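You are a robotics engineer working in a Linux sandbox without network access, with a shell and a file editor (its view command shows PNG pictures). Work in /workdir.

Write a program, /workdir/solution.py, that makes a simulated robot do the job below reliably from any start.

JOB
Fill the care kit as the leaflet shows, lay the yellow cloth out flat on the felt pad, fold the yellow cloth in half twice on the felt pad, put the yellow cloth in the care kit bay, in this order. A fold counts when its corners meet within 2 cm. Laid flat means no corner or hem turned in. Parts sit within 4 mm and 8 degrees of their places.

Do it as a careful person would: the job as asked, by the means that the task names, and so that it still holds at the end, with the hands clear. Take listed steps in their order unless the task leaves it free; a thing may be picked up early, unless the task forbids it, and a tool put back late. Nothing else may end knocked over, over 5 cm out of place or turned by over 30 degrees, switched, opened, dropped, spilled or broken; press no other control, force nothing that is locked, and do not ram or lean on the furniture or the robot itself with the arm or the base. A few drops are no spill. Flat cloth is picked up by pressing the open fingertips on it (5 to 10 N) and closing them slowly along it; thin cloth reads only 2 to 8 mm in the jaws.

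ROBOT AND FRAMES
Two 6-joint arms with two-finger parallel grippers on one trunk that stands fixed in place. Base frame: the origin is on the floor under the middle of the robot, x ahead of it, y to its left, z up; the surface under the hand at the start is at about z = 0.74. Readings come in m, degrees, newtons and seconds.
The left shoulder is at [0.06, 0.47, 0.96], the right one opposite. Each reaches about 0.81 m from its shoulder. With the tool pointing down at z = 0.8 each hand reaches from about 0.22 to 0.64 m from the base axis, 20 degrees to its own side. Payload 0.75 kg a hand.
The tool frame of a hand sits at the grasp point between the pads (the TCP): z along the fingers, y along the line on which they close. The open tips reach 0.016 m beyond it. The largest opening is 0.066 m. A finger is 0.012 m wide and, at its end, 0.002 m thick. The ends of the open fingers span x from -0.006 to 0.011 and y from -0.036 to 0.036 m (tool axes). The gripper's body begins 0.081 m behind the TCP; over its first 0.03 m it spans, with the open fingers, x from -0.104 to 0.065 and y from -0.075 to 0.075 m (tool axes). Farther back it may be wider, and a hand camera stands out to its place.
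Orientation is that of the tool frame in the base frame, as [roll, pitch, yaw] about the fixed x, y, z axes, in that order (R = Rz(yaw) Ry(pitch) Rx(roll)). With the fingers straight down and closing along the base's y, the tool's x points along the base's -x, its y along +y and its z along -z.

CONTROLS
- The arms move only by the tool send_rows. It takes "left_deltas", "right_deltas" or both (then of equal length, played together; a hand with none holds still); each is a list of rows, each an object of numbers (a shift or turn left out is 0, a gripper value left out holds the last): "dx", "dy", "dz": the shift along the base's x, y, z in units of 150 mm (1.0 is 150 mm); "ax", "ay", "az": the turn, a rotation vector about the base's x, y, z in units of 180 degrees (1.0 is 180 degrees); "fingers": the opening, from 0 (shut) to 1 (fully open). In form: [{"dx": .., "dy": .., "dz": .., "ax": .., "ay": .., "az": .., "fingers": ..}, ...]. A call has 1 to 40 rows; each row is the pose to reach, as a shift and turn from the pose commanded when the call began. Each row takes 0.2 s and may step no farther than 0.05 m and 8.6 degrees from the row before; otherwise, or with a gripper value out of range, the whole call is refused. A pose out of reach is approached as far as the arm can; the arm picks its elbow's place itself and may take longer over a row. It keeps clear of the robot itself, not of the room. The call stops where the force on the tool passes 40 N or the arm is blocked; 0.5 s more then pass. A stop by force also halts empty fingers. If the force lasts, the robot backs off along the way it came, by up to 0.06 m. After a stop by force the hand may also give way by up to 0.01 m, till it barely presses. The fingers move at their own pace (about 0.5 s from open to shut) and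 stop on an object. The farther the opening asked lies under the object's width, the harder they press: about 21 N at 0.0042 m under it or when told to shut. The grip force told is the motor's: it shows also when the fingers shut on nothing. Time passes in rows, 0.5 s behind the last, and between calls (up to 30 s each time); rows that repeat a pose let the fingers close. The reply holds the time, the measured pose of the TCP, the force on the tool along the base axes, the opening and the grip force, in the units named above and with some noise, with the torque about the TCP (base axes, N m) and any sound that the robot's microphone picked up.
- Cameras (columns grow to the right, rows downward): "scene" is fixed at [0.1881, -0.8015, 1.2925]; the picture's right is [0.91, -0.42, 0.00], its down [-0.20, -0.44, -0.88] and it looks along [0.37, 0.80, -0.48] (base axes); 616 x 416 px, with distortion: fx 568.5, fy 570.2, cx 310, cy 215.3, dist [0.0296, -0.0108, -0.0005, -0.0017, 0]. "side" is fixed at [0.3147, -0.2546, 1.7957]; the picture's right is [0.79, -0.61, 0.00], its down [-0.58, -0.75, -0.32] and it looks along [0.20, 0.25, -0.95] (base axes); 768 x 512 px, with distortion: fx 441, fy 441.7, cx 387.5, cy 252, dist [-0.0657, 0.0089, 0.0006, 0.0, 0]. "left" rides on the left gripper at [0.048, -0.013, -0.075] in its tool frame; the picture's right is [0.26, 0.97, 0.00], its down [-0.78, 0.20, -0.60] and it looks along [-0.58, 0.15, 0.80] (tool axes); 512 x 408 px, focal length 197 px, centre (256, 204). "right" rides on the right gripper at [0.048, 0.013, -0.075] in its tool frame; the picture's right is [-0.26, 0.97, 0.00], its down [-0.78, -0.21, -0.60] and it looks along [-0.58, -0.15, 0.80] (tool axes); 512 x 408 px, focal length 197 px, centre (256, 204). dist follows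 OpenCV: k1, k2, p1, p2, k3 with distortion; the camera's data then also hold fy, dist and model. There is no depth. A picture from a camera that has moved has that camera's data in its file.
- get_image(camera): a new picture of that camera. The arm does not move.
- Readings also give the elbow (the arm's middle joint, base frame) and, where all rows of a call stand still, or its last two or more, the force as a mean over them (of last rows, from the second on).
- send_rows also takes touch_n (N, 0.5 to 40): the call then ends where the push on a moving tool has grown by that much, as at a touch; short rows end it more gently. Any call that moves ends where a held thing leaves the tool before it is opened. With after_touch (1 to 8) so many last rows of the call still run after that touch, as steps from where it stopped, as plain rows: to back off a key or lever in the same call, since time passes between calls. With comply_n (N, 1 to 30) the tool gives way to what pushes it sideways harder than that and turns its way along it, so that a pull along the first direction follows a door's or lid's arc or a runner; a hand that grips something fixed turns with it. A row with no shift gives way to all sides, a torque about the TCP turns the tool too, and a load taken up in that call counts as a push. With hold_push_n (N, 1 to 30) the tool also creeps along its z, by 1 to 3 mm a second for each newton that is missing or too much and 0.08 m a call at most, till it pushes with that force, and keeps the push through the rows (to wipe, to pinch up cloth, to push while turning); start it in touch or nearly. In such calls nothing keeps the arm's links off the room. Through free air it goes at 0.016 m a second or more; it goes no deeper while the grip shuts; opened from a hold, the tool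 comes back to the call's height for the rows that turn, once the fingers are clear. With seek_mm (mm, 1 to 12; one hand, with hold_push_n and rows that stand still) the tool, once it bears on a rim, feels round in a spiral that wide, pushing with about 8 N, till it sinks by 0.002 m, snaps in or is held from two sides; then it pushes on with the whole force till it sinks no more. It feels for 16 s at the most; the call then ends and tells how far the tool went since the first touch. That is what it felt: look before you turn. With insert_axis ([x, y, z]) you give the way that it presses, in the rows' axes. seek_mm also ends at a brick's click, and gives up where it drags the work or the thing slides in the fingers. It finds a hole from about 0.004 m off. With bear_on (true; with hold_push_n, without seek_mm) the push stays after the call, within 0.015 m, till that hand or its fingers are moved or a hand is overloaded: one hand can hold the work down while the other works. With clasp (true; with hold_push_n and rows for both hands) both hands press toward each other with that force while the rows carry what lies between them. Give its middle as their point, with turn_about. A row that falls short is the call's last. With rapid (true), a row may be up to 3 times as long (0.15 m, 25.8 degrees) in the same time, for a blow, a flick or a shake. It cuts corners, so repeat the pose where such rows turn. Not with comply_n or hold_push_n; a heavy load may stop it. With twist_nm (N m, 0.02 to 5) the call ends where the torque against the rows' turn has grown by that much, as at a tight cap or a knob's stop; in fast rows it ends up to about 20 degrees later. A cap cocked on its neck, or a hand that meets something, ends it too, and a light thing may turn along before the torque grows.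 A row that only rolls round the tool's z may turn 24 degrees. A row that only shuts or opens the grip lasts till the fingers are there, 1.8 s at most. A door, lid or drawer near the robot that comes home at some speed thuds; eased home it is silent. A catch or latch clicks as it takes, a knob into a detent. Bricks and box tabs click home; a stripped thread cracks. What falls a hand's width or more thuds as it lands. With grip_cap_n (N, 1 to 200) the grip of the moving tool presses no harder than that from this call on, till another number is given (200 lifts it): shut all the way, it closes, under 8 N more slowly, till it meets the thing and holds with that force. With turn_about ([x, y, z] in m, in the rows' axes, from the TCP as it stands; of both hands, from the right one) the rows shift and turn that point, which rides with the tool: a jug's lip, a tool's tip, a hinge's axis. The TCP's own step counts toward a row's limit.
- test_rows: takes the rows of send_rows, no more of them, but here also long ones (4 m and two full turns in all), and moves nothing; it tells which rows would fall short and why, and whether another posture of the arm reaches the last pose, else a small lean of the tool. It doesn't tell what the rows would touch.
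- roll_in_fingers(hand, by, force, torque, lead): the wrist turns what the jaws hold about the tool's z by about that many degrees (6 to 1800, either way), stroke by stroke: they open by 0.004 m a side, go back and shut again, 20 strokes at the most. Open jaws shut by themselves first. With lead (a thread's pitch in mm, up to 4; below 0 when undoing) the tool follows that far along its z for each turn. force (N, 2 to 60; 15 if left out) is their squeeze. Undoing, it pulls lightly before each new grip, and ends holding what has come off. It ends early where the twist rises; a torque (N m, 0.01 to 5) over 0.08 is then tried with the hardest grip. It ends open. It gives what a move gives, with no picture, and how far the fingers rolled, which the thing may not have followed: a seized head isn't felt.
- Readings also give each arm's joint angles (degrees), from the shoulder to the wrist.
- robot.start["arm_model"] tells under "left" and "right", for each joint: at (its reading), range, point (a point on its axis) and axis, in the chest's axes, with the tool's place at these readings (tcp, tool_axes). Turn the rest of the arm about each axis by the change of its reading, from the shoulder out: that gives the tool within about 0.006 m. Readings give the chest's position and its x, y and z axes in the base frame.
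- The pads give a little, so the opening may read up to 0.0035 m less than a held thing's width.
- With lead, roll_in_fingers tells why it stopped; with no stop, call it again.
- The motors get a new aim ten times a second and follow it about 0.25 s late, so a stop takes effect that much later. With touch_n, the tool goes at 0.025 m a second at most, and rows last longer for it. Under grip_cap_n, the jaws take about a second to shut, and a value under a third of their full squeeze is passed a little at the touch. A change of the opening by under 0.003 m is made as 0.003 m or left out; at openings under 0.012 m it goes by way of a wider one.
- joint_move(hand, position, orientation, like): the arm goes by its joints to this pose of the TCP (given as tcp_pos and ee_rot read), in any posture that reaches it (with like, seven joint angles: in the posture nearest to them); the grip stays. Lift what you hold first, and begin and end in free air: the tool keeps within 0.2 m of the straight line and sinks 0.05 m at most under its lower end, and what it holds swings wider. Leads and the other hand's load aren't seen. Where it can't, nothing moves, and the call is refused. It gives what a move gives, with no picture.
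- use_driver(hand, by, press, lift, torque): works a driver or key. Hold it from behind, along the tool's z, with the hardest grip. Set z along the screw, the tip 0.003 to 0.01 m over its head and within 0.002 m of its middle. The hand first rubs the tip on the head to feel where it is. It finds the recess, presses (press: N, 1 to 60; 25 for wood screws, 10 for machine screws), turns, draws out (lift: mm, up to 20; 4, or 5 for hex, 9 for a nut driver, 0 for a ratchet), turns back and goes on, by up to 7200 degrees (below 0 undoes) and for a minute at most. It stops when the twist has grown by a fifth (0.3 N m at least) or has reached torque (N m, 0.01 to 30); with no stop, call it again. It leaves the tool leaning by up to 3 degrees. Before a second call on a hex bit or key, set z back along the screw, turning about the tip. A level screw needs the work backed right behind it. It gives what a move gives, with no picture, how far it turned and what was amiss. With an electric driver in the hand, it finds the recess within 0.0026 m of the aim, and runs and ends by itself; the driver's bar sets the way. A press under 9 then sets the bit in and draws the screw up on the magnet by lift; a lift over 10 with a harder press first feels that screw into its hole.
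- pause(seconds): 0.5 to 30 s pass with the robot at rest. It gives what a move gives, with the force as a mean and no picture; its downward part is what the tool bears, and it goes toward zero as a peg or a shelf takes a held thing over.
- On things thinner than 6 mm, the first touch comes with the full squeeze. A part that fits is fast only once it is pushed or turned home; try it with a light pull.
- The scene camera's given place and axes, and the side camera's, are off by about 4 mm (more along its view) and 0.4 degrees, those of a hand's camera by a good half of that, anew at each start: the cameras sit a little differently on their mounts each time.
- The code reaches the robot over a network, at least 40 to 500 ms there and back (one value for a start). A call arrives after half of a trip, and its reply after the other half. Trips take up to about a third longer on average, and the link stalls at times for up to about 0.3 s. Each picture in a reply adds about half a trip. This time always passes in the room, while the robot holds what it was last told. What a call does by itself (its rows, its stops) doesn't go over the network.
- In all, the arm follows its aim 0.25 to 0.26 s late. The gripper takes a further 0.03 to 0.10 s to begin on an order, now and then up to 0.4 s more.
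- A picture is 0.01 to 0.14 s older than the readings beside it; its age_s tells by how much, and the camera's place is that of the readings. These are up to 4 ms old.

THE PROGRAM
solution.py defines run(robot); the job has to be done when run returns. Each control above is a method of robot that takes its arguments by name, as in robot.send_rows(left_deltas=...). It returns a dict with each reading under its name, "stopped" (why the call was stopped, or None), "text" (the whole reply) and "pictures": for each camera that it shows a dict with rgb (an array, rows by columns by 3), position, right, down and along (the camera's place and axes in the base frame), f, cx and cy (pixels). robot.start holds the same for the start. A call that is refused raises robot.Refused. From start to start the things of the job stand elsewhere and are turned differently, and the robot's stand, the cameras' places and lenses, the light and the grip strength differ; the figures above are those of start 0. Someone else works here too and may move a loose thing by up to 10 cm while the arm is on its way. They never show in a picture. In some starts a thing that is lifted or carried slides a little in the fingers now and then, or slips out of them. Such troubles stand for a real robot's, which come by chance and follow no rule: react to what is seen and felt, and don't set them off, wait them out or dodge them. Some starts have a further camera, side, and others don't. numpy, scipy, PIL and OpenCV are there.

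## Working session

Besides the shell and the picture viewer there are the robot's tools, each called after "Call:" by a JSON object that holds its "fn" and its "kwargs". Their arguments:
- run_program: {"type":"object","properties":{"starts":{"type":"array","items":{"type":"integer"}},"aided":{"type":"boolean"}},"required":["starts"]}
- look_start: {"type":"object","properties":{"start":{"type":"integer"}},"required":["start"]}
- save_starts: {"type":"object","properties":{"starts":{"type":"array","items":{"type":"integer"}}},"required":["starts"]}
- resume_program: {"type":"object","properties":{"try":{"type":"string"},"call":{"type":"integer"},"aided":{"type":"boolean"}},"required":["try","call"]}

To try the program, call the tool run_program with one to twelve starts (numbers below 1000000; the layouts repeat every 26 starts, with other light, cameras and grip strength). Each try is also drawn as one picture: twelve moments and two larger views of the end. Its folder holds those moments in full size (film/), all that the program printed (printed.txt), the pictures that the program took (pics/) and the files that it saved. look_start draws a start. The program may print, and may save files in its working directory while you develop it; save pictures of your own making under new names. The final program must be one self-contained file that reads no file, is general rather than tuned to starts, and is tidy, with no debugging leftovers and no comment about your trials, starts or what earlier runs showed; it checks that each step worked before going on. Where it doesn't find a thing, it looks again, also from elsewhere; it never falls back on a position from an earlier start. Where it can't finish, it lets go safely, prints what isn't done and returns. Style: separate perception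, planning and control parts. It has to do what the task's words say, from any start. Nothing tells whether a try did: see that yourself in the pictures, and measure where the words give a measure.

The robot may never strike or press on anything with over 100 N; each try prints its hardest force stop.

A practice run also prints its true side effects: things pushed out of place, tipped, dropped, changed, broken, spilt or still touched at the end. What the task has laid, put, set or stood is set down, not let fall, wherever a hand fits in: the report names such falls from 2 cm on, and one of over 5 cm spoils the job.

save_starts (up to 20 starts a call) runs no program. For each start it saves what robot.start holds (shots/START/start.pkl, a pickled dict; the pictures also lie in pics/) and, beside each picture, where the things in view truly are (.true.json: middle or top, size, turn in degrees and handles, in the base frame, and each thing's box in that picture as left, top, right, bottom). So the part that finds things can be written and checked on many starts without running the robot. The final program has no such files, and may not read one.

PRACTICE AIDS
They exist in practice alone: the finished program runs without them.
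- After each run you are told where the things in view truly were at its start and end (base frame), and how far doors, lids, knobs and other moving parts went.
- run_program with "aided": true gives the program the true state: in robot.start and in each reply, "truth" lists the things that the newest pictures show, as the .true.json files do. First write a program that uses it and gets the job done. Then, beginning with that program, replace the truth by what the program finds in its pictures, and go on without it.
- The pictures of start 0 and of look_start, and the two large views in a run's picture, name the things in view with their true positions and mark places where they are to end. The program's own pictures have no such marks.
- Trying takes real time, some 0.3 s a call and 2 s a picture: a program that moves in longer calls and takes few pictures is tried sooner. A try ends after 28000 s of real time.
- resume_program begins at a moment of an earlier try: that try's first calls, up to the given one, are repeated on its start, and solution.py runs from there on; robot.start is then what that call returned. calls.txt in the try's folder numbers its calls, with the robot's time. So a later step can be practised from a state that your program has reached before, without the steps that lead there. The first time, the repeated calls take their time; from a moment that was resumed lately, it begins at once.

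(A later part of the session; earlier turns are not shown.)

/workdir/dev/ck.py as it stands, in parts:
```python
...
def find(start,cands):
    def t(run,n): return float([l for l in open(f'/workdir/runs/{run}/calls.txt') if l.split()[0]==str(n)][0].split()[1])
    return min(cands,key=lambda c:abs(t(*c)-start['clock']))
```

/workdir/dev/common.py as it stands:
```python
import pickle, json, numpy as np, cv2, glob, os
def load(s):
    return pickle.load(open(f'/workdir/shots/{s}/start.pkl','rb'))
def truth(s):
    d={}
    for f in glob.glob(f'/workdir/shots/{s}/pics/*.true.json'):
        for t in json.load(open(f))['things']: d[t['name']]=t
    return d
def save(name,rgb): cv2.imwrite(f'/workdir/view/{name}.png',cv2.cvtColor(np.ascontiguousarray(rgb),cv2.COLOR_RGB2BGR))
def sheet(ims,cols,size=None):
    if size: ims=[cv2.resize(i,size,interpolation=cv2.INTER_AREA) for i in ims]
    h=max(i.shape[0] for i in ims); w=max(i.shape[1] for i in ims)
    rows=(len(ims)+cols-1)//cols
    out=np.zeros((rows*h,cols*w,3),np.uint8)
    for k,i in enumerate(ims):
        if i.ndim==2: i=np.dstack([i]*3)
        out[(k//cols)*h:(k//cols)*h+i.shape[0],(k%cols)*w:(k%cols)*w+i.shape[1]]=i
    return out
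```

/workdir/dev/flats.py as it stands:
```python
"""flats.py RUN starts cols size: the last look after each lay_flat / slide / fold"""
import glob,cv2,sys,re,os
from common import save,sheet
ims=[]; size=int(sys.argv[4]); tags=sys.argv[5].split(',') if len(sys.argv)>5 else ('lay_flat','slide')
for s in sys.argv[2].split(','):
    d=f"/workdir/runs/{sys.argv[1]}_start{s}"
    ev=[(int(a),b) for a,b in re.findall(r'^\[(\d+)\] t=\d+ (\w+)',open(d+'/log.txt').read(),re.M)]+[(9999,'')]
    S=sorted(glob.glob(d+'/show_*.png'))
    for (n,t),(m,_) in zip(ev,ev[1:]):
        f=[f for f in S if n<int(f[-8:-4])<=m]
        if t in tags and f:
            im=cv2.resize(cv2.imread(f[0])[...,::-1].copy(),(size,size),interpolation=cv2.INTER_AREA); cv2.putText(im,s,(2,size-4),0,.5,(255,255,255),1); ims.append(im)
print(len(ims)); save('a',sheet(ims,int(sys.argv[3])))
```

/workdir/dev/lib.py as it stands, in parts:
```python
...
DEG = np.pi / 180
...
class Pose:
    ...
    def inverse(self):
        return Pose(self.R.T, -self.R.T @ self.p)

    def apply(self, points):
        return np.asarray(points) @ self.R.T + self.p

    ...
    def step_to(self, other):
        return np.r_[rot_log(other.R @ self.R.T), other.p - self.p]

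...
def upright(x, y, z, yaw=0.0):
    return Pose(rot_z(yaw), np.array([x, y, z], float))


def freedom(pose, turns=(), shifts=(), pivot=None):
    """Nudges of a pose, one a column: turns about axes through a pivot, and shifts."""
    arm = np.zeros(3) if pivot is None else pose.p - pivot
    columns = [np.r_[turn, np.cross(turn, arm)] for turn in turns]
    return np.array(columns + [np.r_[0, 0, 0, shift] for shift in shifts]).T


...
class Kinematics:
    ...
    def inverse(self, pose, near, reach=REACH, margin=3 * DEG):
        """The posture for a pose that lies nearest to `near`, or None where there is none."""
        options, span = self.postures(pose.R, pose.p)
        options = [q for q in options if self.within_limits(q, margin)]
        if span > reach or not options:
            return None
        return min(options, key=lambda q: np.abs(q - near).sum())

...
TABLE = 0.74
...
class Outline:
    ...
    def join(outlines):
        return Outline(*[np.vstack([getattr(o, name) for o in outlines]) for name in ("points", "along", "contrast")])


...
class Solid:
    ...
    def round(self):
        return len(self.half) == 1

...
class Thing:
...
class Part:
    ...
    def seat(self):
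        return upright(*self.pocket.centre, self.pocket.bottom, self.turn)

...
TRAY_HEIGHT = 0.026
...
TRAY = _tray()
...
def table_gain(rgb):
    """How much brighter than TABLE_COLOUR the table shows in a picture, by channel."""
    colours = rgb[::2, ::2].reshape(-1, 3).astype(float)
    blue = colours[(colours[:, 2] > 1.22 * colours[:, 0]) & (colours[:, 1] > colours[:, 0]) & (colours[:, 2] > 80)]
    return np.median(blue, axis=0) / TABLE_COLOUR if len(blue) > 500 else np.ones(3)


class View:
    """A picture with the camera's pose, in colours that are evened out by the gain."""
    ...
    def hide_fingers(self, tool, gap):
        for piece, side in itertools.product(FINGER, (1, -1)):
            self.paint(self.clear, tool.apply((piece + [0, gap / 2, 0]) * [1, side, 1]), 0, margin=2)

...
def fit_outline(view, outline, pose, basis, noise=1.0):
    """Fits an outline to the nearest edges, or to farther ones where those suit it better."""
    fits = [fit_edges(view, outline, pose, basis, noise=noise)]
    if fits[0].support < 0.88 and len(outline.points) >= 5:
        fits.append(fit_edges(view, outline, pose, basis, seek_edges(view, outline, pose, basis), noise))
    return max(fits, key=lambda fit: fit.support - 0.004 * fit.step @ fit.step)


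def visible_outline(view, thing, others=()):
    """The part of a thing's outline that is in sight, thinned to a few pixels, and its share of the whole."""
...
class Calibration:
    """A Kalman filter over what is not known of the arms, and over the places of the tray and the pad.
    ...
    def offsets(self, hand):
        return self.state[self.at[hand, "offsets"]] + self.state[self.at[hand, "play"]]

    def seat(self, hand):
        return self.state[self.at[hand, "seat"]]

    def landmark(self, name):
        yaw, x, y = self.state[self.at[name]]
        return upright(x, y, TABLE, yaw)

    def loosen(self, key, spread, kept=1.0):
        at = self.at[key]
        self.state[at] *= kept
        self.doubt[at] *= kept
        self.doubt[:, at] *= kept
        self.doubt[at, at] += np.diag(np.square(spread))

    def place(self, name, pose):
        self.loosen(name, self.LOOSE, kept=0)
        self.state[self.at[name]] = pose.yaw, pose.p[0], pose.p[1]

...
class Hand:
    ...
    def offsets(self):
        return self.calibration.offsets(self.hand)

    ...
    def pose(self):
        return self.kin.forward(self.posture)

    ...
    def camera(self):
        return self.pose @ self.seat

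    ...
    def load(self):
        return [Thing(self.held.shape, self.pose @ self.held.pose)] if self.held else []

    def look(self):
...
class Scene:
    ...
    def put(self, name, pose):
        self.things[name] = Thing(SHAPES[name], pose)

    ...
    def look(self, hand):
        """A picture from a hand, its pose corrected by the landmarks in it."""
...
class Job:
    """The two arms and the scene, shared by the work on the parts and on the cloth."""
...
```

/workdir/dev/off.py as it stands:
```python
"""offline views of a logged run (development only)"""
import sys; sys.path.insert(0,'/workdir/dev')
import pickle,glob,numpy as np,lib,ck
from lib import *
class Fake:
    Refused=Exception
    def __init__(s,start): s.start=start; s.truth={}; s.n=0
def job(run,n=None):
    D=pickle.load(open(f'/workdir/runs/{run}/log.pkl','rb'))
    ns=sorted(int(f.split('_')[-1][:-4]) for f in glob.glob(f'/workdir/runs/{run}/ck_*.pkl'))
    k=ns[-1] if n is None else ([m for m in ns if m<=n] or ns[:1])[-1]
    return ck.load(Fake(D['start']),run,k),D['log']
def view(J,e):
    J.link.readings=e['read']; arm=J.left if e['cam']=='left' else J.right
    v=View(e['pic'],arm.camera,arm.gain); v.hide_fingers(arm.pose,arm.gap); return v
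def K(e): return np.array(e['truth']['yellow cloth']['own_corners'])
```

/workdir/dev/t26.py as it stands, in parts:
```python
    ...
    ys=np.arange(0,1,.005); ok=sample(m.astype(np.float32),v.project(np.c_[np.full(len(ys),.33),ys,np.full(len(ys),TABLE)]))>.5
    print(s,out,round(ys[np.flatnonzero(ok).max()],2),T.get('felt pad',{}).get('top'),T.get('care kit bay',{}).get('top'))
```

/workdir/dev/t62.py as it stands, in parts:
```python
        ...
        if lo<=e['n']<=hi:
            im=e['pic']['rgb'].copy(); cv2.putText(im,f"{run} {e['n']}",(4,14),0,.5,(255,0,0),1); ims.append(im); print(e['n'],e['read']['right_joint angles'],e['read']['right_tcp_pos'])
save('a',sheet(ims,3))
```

View /workdir/view/a.png

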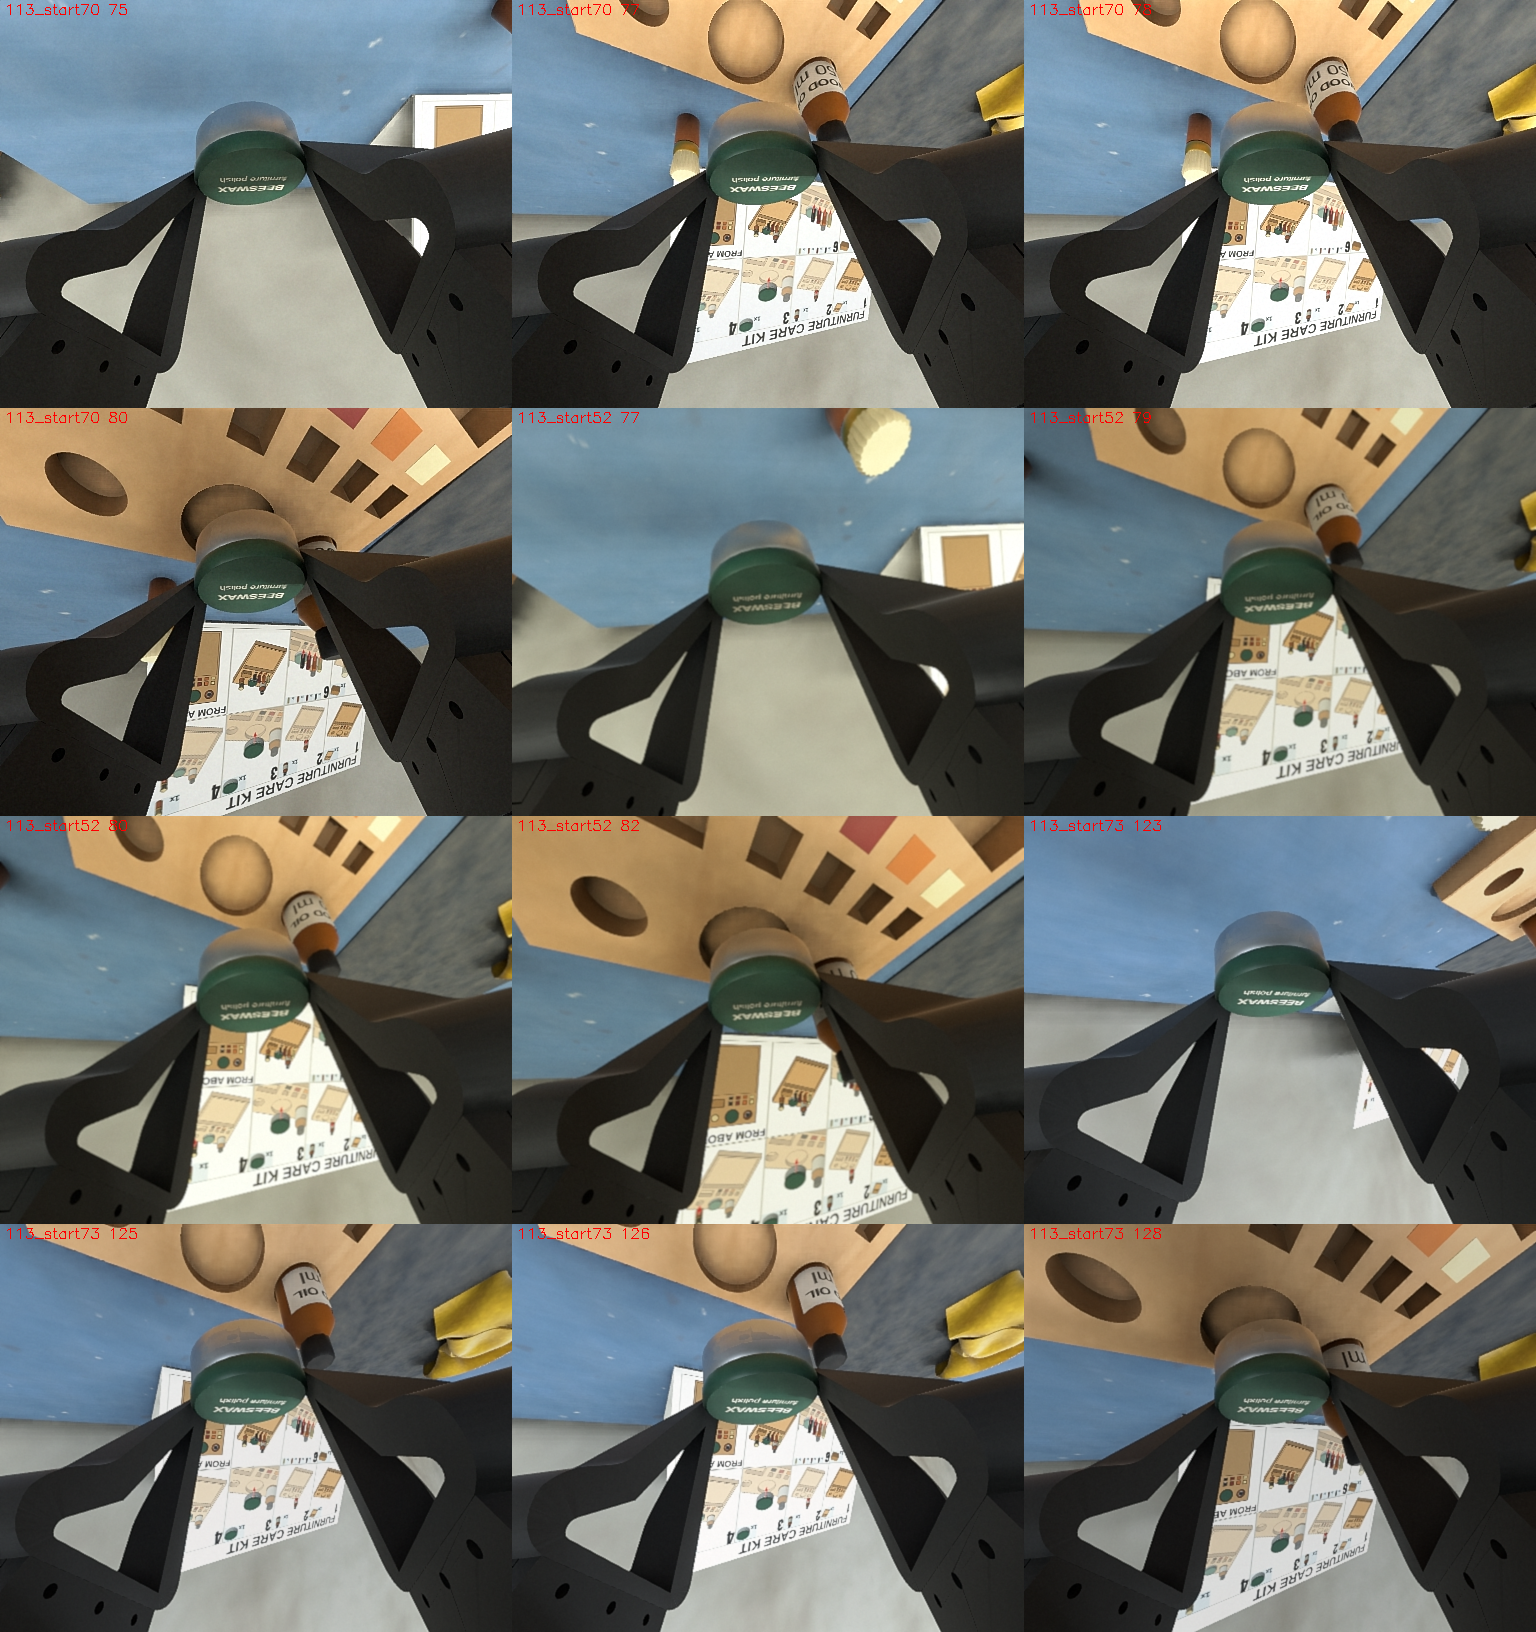

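```bash
cd /workdir/dev; grep -c nudged ../runs/11[3-9]*/log.txt | grep -v ':0'; ls -la --time-style=full-iso src/ ../runs/113_start70/log.txt | cut -c30-; cat > t63.py <<'E'
import pickle,numpy as np
for run in ('113_start70','113_start52','113_start73','113_start60','113_start54'):
    D=pickle.load(open(f'/workdir/runs/{run}/log.pkl','rb')); last=None; out=[]
    for e in D['log']:
        t=e['truth'].get('care kit tray')
        if t:
            v=np.r_[np.array(t['centre'][:2])*1000,t['yaw']]
            if last is None or np.abs(v-last).max()>.9: out.append((e['n'],e['tag'][:8],v.round().astype(int).tolist())); last=v
    print(run,out)
E
python t63.py; sed -n '93,99p' ../runs/113_start73/calls.txt | cut -c1-250
```

```text
4 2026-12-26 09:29:09.832741368 +0000 ../runs/113_start70/log.txt



6 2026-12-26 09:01:04.295586371 +0000 .
6 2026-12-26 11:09:20.432648568 +0000 ..
6 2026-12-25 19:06:05.703522218 +0000 __pycache__
3 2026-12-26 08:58:48.509208054 +0000 a_geometry.py
1 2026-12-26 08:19:06.691350706 +0000 b_models.py
7 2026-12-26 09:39:46.841368839 +0000 c_perception.py
7 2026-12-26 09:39:16.866972021 +0000 c_sight.py
5 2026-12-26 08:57:42.424692027 +0000 d_planning.py
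5 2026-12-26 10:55:32.948885754 +0000 d_zcloth.py
9 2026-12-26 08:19:06.645098084 +0000 e_control.py
9 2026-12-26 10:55:32.945765078 +0000 e_zcloth.py
7 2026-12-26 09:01:04.295586371 +0000 f_job.py
8 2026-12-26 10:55:32.949180897 +0000 g_cloth.py
4 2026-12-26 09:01:04.295847496 +0000 h_run.py
113_start70 [(3, '', [472, -46, -95]), (98, 'beeswax ', [473, -46, -95]), (276, 'cream fi', [473, -47, -95]), (304, 'orange f', [472, -47, -95])]
113_start52 [(3, '', [501, -112, -95]), (66, 'small oi', [501, -113, -95]), (158, 'beeswax ', [502, -113, -95]), (195, 'beeswax ', [500, -113, -95]), (272, 'cork rub', [499, -113, -96]), (309, 'cream fi', [499, -113, -95])]
113_start73 [(3, '', [549, -48, -86]), (52, 'small oi', [490, -39, -87]), (207, 'beeswax ', [491, -38, -86]), (287, 'cork rub', [490, -38, -87]), (362, 'orange f', [490, -39, -87]), (597, 'fold_aga', [489, -37, -87]), (606, 'snap', [490, -39, -87])]
113_start60 [(3, '', [501, -68, -88]), (157, 'cork rub', [500, -68, -89])]
113_start54 [(3, '', [493, -66, -86]), (181, 'cork rub', [491, -67, -87]), (206, 'cork rub', [492, -67, -87]), (315, 'black fi', [491, -67, -87])]
93 153.8 s send_rows
94 155.3 s send_rows
95 155.5 s get_image
96 158.5 s send_rows
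97 160.5 s joint_move
98 162.2 s joint_move
99 162.5 s get_image
```

```bash
cd /workdir/dev; cat > t64.py <<'E'
from off import *
import sys
run=sys.argv[1]; hi=int(sys.argv[2])
D=pickle.load(open(f'/workdir/runs/{run}/log.pkl','rb'))
lib.LOG=lambda *a: print('     ',*a)
J=Job(Fake(D['start'])); S=J.scene
T=next(e['truth']['care kit tray'] for e in D['log'] if 'care kit tray' in e['truth'])
P=next(e['truth']['felt pad'] for e in D['log'] if 'felt pad' in e['truth']) if any('felt pad' in e['truth'] for e in D['log']) else None
true=upright(*T['centre'][:2],TABLE,(T['yaw']+90)*DEG)
J.calibration.place('tray',true); S.put('tray',true)
for e in D['log']:
    if e['n']>hi: break
    if e['cam'] not in('left','right'): continue
    if e['n']>=15 and 'pad' not in S.things and P:
        pp=upright(*P['centre'][:2],TABLE,P['yaw']*DEG); J.calibration.place('pad',pp); S.put('pad',pp)
    arm=J.left if e['cam']=='left' else J.right
    J.link.readings=e['read']; J.link.picture=lambda c: e['pic']
    before=arm.camera.inverse()@J.calibration.landmark('tray')
    v0=View(e['pic'],arm.camera,arm.gain if arm.gain is not None else table_gain(e['pic']['rgb'])); v0.hide_fingers(arm.pose,arm.gap)
    th=Thing(TRAY,J.calibration.landmark('tray')); o,share=visible_outline(v0,th,[])
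    msg=''
    if len(o.points)>100:
        f=fit_outline(v0,o,th.pose,freedom(th.pose,np.eye(3)*1.5*DEG,np.eye(3)*.005,v0.pose.p))
        pk=[0.115,0,TRAY_HEIGHT]; st=th.pose.step_to(f.pose)
        msg=f'free sup {f.support:.2f} n {f.count} d {((f.pose.apply(pk)-th.pose.apply(pk))*1000).round(1)} rot {(st[:3]/DEG).round(1)}'
    print(e['n'],e['cam'],e['tag'][:6],np.round(np.array(e['read'][e['cam']+'_joint angles']))[[0,1,3,4,5,6]],round(arm.gap*1000),msg)
    S.look(arm)
print(J.calibration.offsets('right')/DEG, J.calibration.seat('right'), (J.calibration.landmark('tray').p-true.p)*1000)
E
PYTHONPATH=.:$PYTHONPATH python t64.py 113_start70 90 2>&1 | cut -c1-150
```

```text
3 right  [41. 28. 57. -0. 85.  1.] 66 free sup 0.97 n 360 d [ 3.3 -5.3  1.3] rot [-0.9 -1.2 -0.3]
6 right  [ 39.  45.  45.   8.  86. -68.] 66 free sup 0.92 n 476 d [ 0.5 -0.6 -0.5] rot [-0.   0.   0.1]
8 right  [ 60.  33.  67. -20.  71.  68.] 66 free sup 0.97 n 335 d [-1.4 -0.  -0.8] rot [ 0.4 -0.   0.1]
10 right  [ 47.   2. 122.  -3.  21.   2.] 66 free sup 0.95 n 345 d [ 0.6 -1.   1. ] rot [-0.1 -0.   0. ]
13 left  [52. 36. 55. -0. 74.  1.] 66 free sup 0.89 n 352 d [-3.5 -7.7 -4.9] rot [-0.5  0.9 -0.8]
Traceback (most recent call last):
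  File "/workdir/dev/t64.py", line 15, in <module>
    pp=upright(*P['centre'][:2],TABLE,P['yaw']*DEG); J.calibration.place('pad',pp); S.put('pad',pp)
                ~^^^^^^^^^^
KeyError: 'centre'
```

```bash
cd /workdir/dev; python - <<'E'
import pickle
D=pickle.load(open('/workdir/runs/113_start70/log.pkl','rb'))
print(next(e['truth']['felt pad'] for e in D['log'] if 'felt pad' in e['truth']))
E
sed -i "s/pp=upright(\*P\['centre'\]\[:2\],TABLE,P\['yaw'\]\*DEG)/pp=upright(*[v for k,v in P.items() if k in ('top','middle','top_centre')][0][:2],TABLE,wrap(P.get('yaw',0)*DEG,np.pi\/2))/" t64.py; PYTHONPATH=.:$PYTHONPATH python t64.py 113_start70 90 2>&1 | cut -c1-150
```

```text
{'name': 'felt pad', 'top': [0.555, 0.265, 0.743], 'size': [0.37, 0.35], 'yaw': -90.0}
3 right  [41. 28. 57. -0. 85.  1.] 66 free sup 0.97 n 360 d [ 3.3 -5.3  1.3] rot [-0.9 -1.2 -0.3]
6 right  [ 39.  45.  45.   8.  86. -68.] 66 free sup 0.92 n 476 d [ 0.5 -0.6 -0.5] rot [-0.   0.   0.1]
8 right  [ 60.  33.  67. -20.  71.  68.] 66 free sup 0.97 n 335 d [-1.4 -0.  -0.8] rot [ 0.4 -0.   0.1]
10 right  [ 47.   2. 122.  -3.  21.   2.] 66 free sup 0.95 n 345 d [ 0.6 -1.   1. ] rot [-0.1 -0.   0. ]
13 left  [52. 36. 55. -0. 74.  1.] 66 free sup 0.89 n 352 d [-3.5 -7.7 -4.9] rot [-0.5  0.9 -0.8]
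15 left  [ 32.  32.  79.  38.  56. -78.] 66 free sup 0.87 n 384 d [ 1.7 -1.2  1.7] rot [-0.3 -0.2 -0.1]
17 left  [22. 19. 69.  1. 87. -0.] 66 free sup 0.87 n 142 d [-3.8  1.6  0.2] rot [ 0.2  0.3 -0.2]
20 left  [24. 38. 53.  1. 89. 61.] 66 
22 left  [ 13.  29.  70.  11.  78. -71.] 66 free sup 0.90 n 143 d [-0.2  1.9  0.4] rot [-0.2  0.2 -0.1]
24 left  [ 38.   0. 118. -26.  40.  52.] 66 free sup 0.86 n 197 d [-0.1  2.1  2. ] rot [0.1 0.3 0.3]
27 right  [ 33.  40.  53.   5.  62. -15.] 66 free sup 0.93 n 316 d [-1.3  1.5 -0.2] rot [-0.1  0.2  0. ]
29 right small  [47. 38. 46. -2. 91.  0.] 66 free sup 0.99 n 396 d [0.4 0.6 0.1] rot [-0.1 -0.1  0.1]
         reg right pad r0 sup 0.68 n 63 chi 1.3
31 right small  [ 34.   3. 107.  -2.  64.   1.] 66 free sup 0.97 n 236 d [ 2.5 -1.   1.8] rot [ 0.2  0.1 -0.2]
33 right small  [ 25.  43.  45.   2.  89. -53.] 66 free sup 0.92 n 296 d [-1.   0.4 -0.1] rot [0.2 0.1 0.2]
         reg right pad r0 sup 0.54 n 37 chi 1.7
35 right small  [21. 42. 45. -2. 87.  0.] 66 free sup 0.95 n 280 d [-0.   0.3  0.2] rot [0.1 0.3 0. ]
37 right small  [34. 44. 49. -2. 68.  1.] 66 free sup 0.90 n 329 d [-3.7  4.1  1.1] rot [-0.2  0.4  0.5]
         reg right tray r0 sup 0.92 n 338 chi 24.0
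39 right small  [ 33.  17. 100.  -1.  63.  -0.] 66 free sup 0.96 n 256 d [ 3.8 -4.1 -0.6] rot [-0.3 -0.2 -0.2]
41 right small  [ 33.  17.  99.  -2.  64. -70.] 66 free sup 0.93 n 206 d [-0.4 -0.2 -0.4] rot [-0.1  0.  -0.1]
44 right small  [26. 49. 59.  2. 33. -6.] 57 
46 right small  [26. 50. 60.  3. 30. -6.] 57 
53 right small  [26. 54. 41.  2. 45. -4.] 33 
55 right small  [43. 57. 35.  2. 47. -5.] 33 
56 right small  [43. 57. 35.  2. 47. -5.] 33 
58 right small  [42. 60. 42.  3. 37. -6.] 33 free sup 0.67 n 95 d [ 0.7 -0.6 -0.1] rot [-0.4  0.5  0.6]
         reg right tray r0 sup 0.63 n 90 chi 2.1
65 right small  [41. 59. 39.  2. 41. -5.] 48 
68 right beeswa [13. 47. 58.  1. 45. -5.] 66 
70 right beeswa [14. 50. 60.  2. 41. -6.] 66 
75 right beeswa [14. 51. 48.  1. 50. -5.] 49 
77 right beeswa [40. 52. 47. -4. 51.  6.] 49 free sup 0.67 n 170 d [-6.9  7.7 -0.5] rot [-0.   0.7  0.9]
         reg right tray r0 sup 0.43 n 105 chi 40.1
78 right beeswa [40. 52. 47. -4. 51.  6.] 49 free sup 0.67 n 171 d [-6.9  7.6 -0.4] rot [-0.   0.7  0.9]
         reg right tray r0 sup 0.48 n 116 chi 43.6
80 right beeswa [40. 57. 50. -4. 43.  6.] 49 free sup 0.74 n 288 d [-0.4 -0.8 -0. ] rot [-0.2  0.7 -0.2]
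         reg right tray r0 sup 0.74 n 287 chi 1.8
[-0.4478482   0.06454009 -0.15625369  1.5007962   0.34284291 -0.53865942] [ 0.00102876 -0.00110385  0.0011251  -0.0031184  -0.00012209  0.0005999 ] [-
```

```bash
cd /workdir/dev; cat > t65.py <<'E'
from off import *
import sys
lib.LOG=lambda *a: None
Calibration.SPREADS['play']=np.array([0.5,0.10,0.12,0.2,0.2,0.2])*DEG
Calibration.moved=lambda s,hand,angle: s.loosen((hand,'play'),s.SPREADS['play'],0) if angle>.001 else None
for run in sys.argv[1].split(','):
  run='113_start'+run; hi=int(sys.argv[2])
  D=pickle.load(open(f'/workdir/runs/{run}/log.pkl','rb'))
  calls={int(l.split()[0]):(l.split()[3],float(l.split()[1])) for l in open(f'/workdir/runs/{run}/calls.txt') if l.split()[0].isdigit()}
  J=Job(Fake(D['start'])); S=J.scene
  T=next(e['truth']['care kit tray'] for e in D['log'] if 'care kit tray' in e['truth'])
  P=next(e['truth']['felt pad'] for e in D['log'] if 'felt pad' in e['truth'])
  true=upright(*T['centre'][:2],TABLE,(T['yaw']+90)*DEG)
  J.calibration.place('tray',true); S.put('tray',true); last={}; out=[]
  for e in D['log']:
    if e['n']>hi: break
    if e['cam'] not in('left','right'): continue
    if e['n']>=15 and 'pad' not in S.things:
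        pp=upright(*P['top'][:2],TABLE,0); J.calibration.place('pad',pp); S.put('pad',pp)
    arm=J.left if e['cam']=='left' else J.right
    J.link.readings=e['read']; J.link.picture=lambda c: e['pic']
    v=S.look(arm); q=arm.joints/DEG; dq=q[0]-last.get(arm.hand,q)[0]; last[arm.hand]=q
    if any(v.registered.values()):
        p=(J.calibration.offsets(arm.hand))[0]/DEG
        out.append(f"{e['n']}{arm.hand[0]}{calls[e['n']-1][0][0]} {q[0]:.0f}({dq:+.0f}) {p:+.2f}")
  print(run,' | '.join(out))
E
PYTHONPATH=.:$PYTHONPATH python t65.py 70,52 330 > /tmp/a.txt 2>&1 & PYTHONPATH=.:$PYTHONPATH python t65.py 60,54 330 > /tmp/b.txt 2>&1; wait; cat /tmp/a.txt /tmp/b.txt
```

```text
113_start70 3rj 41(+0) -0.12 | 6rj 39(-1) -0.09 | 8rj 60(+21) -0.15 | 10rj 47(-13) -0.02 | 13lj 52(+0) +0.24 | 15lj 32(-20) +0.34 | 17lj 22(-10) +0.33 | 20lj 24(+1) +0.39 | 22lj 13(-10) +0.60 | 24lj 38(+25) +0.48 | 27rj 33(-14) -0.47 | 29rj 47(+14) -0.48 | 31rj 34(-13) -0.31 | 33rj 25(-10) -0.42 | 37rj 34(+14) -0.92 | 39rj 33(-1) -0.42 | 41rj 33(-0) -0.42 | 77rj 40(+27) -1.31 | 78rg 40(+0) -1.31 | 80rs 40(-0) -0.39 | 98rs 40(+0) -0.40 | 130rs 40(-0) -0.40 | 160rj 48(+8) -0.51 | 162rj 35(-13) -0.45 | 166rj 21(-4) -0.45 | 168rj 35(+14) -1.01 | 170rj 33(-1) -0.48 | 172rj 33(-0) -0.49 | 174rj 40(+7) -0.49 | 175rg 40(+0) -0.49 | 177rs 39(-0) -0.44 | 187rj 22(-17) -0.40 | 190rs 47(+25) -0.51 | 192rj 34(-13) -0.45 | 194rj 25(-10) -0.49 | 196rj 21(-4) -0.42 | 198rj 34(+14) -0.87 | 200rj 33(-1) -0.46 | 202rj 33(-0) -0.48 | 216rj 21(-9) -0.48 | 217rg 21(+0) -0.48 | 219rs 21(-0) -0.40 | 226rs 21(+0) -0.47 | 229rj 21(+0) -0.47 | 238rs 22(+0) -0.43 | 240rj 40(+19) -0.70 | 243rs 42(+2) -0.46 | 253rs 42(-0) -0.44 | 256rj 16(-26) -0.19 | 258rs 16(+0) -0.17 | 263rs 19(+2) -0.32 | 265rj 37(+19) -0.39 | 266rg 37(+0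) -0.38 | 268rs 37(-0) -0.48 | 276rs 37(+0) -0.36 | 280rj 50(+13) -0.46 | 289rs 47(-3) -0.54 | 291rj 37(-10) -0.55 | 292rg 37(+0) -0.55 | 294rs 37(+0) -0.49 | 304rs 37(-0) -0.53 | 307rj 45(+8) -0.39 | 309rs 45(-0) -0.39 | 316rs 42(-3) -0.39 | 318rj 36(-6) -0.53 | 319rg 36(+0) -0.53 | 321rs 36(+0) -0.42 | 330rs 36(-0) -0.50
113_start52 3rj 41(+0) -0.27 | 6rj 36(-5) -0.34 | 8rj 55(+19) -0.28 | 10rj 41(-14) -0.18 | 13lj 54(+0) +2.01 | 15lj 34(-20) +2.07 | 17lj 27(-7) +1.97 | 20lj 30(+4) +1.90 | 22lj 17(-14) +2.17 | 24lj 40(+24) +1.96 | 27rj 31(-10) -0.68 | 29rj 41(+11) -1.00 | 31rj 25(-16) -0.56 | 33rj 18(-7) -0.64 | 35rj 14(-4) -0.71 | 37rj 29(+15) -1.31 | 39rj 22(-8) -0.66 | 41rj 21(-0) -0.67 | 79rj 34(+24) -1.50 | 82rs 33(-0) -0.71 | 99rs 33(-0) -0.68 | 126rs 34(+0) -0.71 | 158rj 41(+8) -0.83 | 160rj 25(-16) -0.68 | 164rj 15(-4) -0.73 | 166rj 29(+15) -1.31 | 168rj 22(-8) -0.68 | 170rj 22(-0) -0.71 | 172rj 33(+12) -0.80 | 173rg 33(+0) -0.79 | 175rs 33(-0) -0.75 | 195rs 33(-0) -0.75 | 205rs 33(+0) -0.73 | 207rj 41(+8) -0.89 | 209rj 34(-7) -0.81 | 211rj 26(-9) -0.84 | 214rj 17(-8) -0.80 | 216rs 18(+0) -0.76 | 225rj 30(+13) -1.47 | 228rs 29(-1) -0.72 | 235rs 29(+0) -0.62 | 249rj 33(+23) -1.28 | 252rs 32(-1) -0.74 | 272rs 32(-0) -0.83
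113_start60 3rj 41(+0) -0.20 | 6rj 36(-5) -0.21 | 8rj 57(+21) -0.29 | 10rj 45(-13) -0.05 | 13lj 52(+0) +0.94 | 15lj 32(-20) +1.02 | 17lj 24(-8) +0.99 | 20lj 23(-1) +1.01 | 22lj 13(-10) +1.33 | 24lj 37(+24) +1.19 | 27rj 34(-11) -0.94 | 29rj 44(+11) -1.03 | 31rj 30(-14) -0.88 | 33rj 19(-11) -0.86 | 35rj 18(-1) -0.88 | 37rj 32(+14) -1.06 | 39rj 34(+2) -0.80 | 41rj 34(-0) -0.83 | 44rj 9(-25) -0.79 | 46rs 9(+0) -0.75 | 52rs 12(+2) -0.84 | 57rs 43(-0) -0.96 | 71rj 44(+1) -1.09 | 73rj 30(-14) -0.94 | 75rj 19(-11) -0.89 | 79rj 33(+14) -1.05 | 81rj 34(+2) -0.89 | 83rj 34(-0) -0.90 | 96rj 36(+16) -0.90 | 97rg 36(+0) -0.91 | 99rs 36(-0) -0.85 | 110rj 41(+5) -1.06 | 112rs 41(+0) -0.93 | 118rs 40(-2) -1.00 | 120rj 33(-7) -0.92 | 121rg 33(+0) -0.90 | 123rs 33(+0) -0.87 | 132rs 33(-0) -0.89 | 144rj 38(+16) -0.99 | 147rs 38(-0) -0.90 | 157rs 38(+0) -0.93 | 160rj 58(+20) -0.64 | 162rs 57(-0) -0.63 | 167rs 52(-6) -0.75 | 173rg 55(-0) -0.97 | 196rg 51(+0) -0.87 | 198rg 51(-0) -0.95 | 214rg 10(-40) -0.69 | 216rg 11(+0) -0.65 | 221rg 14(+3) -0.71 | 223rg 32(+18) -0.97 | 224rg 32(+0) -0.99 | 226rg 32(+0) -0.94 | 236rg 32(+0) -0.97 | 239rg 22(-9) -0.77 | 241rg 22(+0) -0.73 | 246rg 26(+3) -0.73 | 248rg 31(+5) -0.98 | 249rg 31(+0) -0.99 | 263rg 44(+13) -1.01 | 265rg 38(-6) -0.95 | 269lg 39(+2) +1.26 | 271lg 26(-13) +1.33 | 283rg 66(+28) -1.00 | 306lg 25(+12) +1.31 | 328rg 66(+1) -1.01
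113_start54 3rj 41(+0) +0.41 | 6rj 35(-6) +0.42 | 8rj 55(+20) +0.38 | 10rj 42(-13) +0.55 | 13lj 52(+0) +0.89 | 15lj 32(-20) +1.08 | 17lj 23(-9) +0.95 | 20lj 23(-0) +0.91 | 22lj 13(-10) +1.10 | 24lj 37(+24) +0.83 | 27rj 31(-11) +2.13 | 29rj 43(+11) +1.96 | 31rj 29(-14) +2.30 | 33rj 17(-12) +2.14 | 35rj 16(-0) +2.23 | 37rj 30(+14) +1.54 | 39rj 29(-2) +2.25 | 41rj 28(-0) +2.22 | 72rj 7(-41) +2.32 | 83rs 42(+36) +2.11 | 85rj 29(-14) +2.23 | 87rj 17(-12) +2.25 | 89rj 16(-1) +2.19 | 91rj 30(+14) +1.58 | 93rj 28(-2) +2.23 | 95rj 28(-0) +2.20 | 125rj 20(-16) +2.21 | 127rs 21(+0) +2.23 | 134rs 21(+0) +2.19 | 136rj 31(+10) +2.15 | 137rg 31(+0) +2.15 | 139rs 31(-0) +2.19 | 146rs 30(-0) +2.23 | 157rs 11(+1) +2.15 | 159rj 36(+24) +2.14 | 160rg 36(+0) +2.12 | 162rs 36(-0) +2.15 | 181rs 35(-0) +2.18 | 206rs 35(-0) +2.19 | 209rj 24(-11) +1.93 | 211rs 24(+0) +2.15 | 217rs 25(+1) +1.83 | 223rg 52(-0) +1.95 | 248rg 49(-0) +1.99 | 269rg 46(+7) +2.06 | 292rg 17(-28) +2.03 | 294rg 17(-0) +2.09 | 305rg 42(+0) +2.05 | 318rg 42(+0) +2.00 | 320rg 36(-6) +2.00 | 324lg 39(+3) +1.36 | 326lg 25(-14) +1.15
```

```bash
cd /workdir/dev; cat rec.py; grep -h -B2 -A1 "STOPPED.*40 N" ../runs/113_*/log.txt | cut -c1-140 | head -60; python - <<'E'
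import pickle
for run,ns in (('113_start73',(95,)),('113_start60',range(57,72))):
  D=pickle.load(open(f'/workdir/runs/{run}/log.pkl','rb'))
  for e in D['log']:
    if e['n'] in ns: print(run,e['n'],e['read']['right_joint angles'],e['read']['right_tcp_pos'],e['read'].get('right_contact_force'))
E
```

```text
"""recording wrapper round the robot (development only)"""
import pickle,time,numpy as np
MODEL=pickle.load(open('/workdir/shots/0/start.pkl','rb'))['arm_model']
class Rec:
    def __init__(s,robot):
        s._r=robot; s.Refused=robot.Refused; s.start=robot.start; s.log=[]; s.n=0; s.truth={}; s.last={k:v for k,v in robot.start.items() if k!='pictures'}; s.t0=time.time(); s.tag=''
        s._t(robot.start)
    def _t(s,r):
        for t in r.get('truth') or []: s.truth[t['name']]=t
    def __getattr__(s,name):
        f=getattr(s._r,name)
        def g(**kw):
            s.n+=1; r=f(**kw); s._t(r)
            if name=='get_image':
                c=kw['camera']; s.log.append(dict(cam=c,pic=r['pictures'][c],read=s.last,truth=dict(s.truth),tag=s.tag,n=s.n))
            else: s.last={k:v for k,v in r.items() if k not in('pictures','truth')}
            return r
        return g
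    def done(s,**extra):
        pickle.dump(dict(start=s.start,log=s.log,**extra),open('log.pkl','wb')); print('real',round(time.time()-s.t0),'sim',s.last['clock'],'calls',s.n,'pics',len(s.log))
[67] t=96 beeswax tin
pick beeswax tin right 0 35.0 0.023 1.3 None
  STOPPED stopped (right hand): the force on the tool passed its limit at 40 N (
MISHAP stopped (right hand): the force on the tool passed its limit at 40 N (the readings are from after the stop); the commanded pose is no
--
[95] t=155 beeswax tin
pick beeswax tin right 0 35.0 0.023 1.3 None
  STOPPED stopped (right hand): the force on the tool passed its limit at 40 N (
MISHAP stopped (right hand): the force on the tool passed its limit at 40 N (the readings are from after the stop); the commanded pose is no
113_start73 95 [46.0, 62.8, 0.0, 35.0, -8.5, 34.6, -0.8] [0.5852, 0.0499, 0.8695] [15.9, 17.7, -2.8]
113_start60 57 [42.9, 59.9, 0.0, 45.7, -16.3, 28.6, 21.1] [0.6077, 0.0025, 0.8433] [4.7, 4.6, -1.2]
113_start60 67 [43.0, 57.8, 0.0, 43.9, -14.3, 32.4, 18.3] [0.6074, 0.0038, 0.8724] [7.5, 7.0, -1.6]
113_start60 71 [44.1, 37.5, 0.0, 47.0, -1.7, 88.4, 1.1] [0.4613, -0.0895, 0.9918] [15.5, 15.3, 3.5]
```

```bash
cd /workdir/dev; python flats.py 113 52,53,54,56,57,58,60,62,65,68,70,73 8 200 take_neighbour; grep -h "spread" ../runs/113_*/log.txt | tr '\n' ';'
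```

```text
29
  spread 0.65 True;  spread 0.37 True;  spread 0.7 True;  spread 0.64 True;  spread 0.35 False;  spread 0.62 False;  spread 0.46 True;  spread 0.54 True;  spread 0.6 True;  spread 0.66 False;  spread 0.5 True;  spread 0.51 True;  spread 0.74 False;  spread 0.65 True;  spread 0.56 True;  spread 0.67 True;  spread 0.6 False;  spread 0.62 True;  spread 0.68 True;  spread 0.66 False;  spread 0.72 True;  spread 0.68 False;  spread 0.6 True;  spread 0.63 True;  spread 0.54 True;  spread 0.58 True;  spread 0.73 True;  spread 0.67 True;  spread 0.64 True;
```

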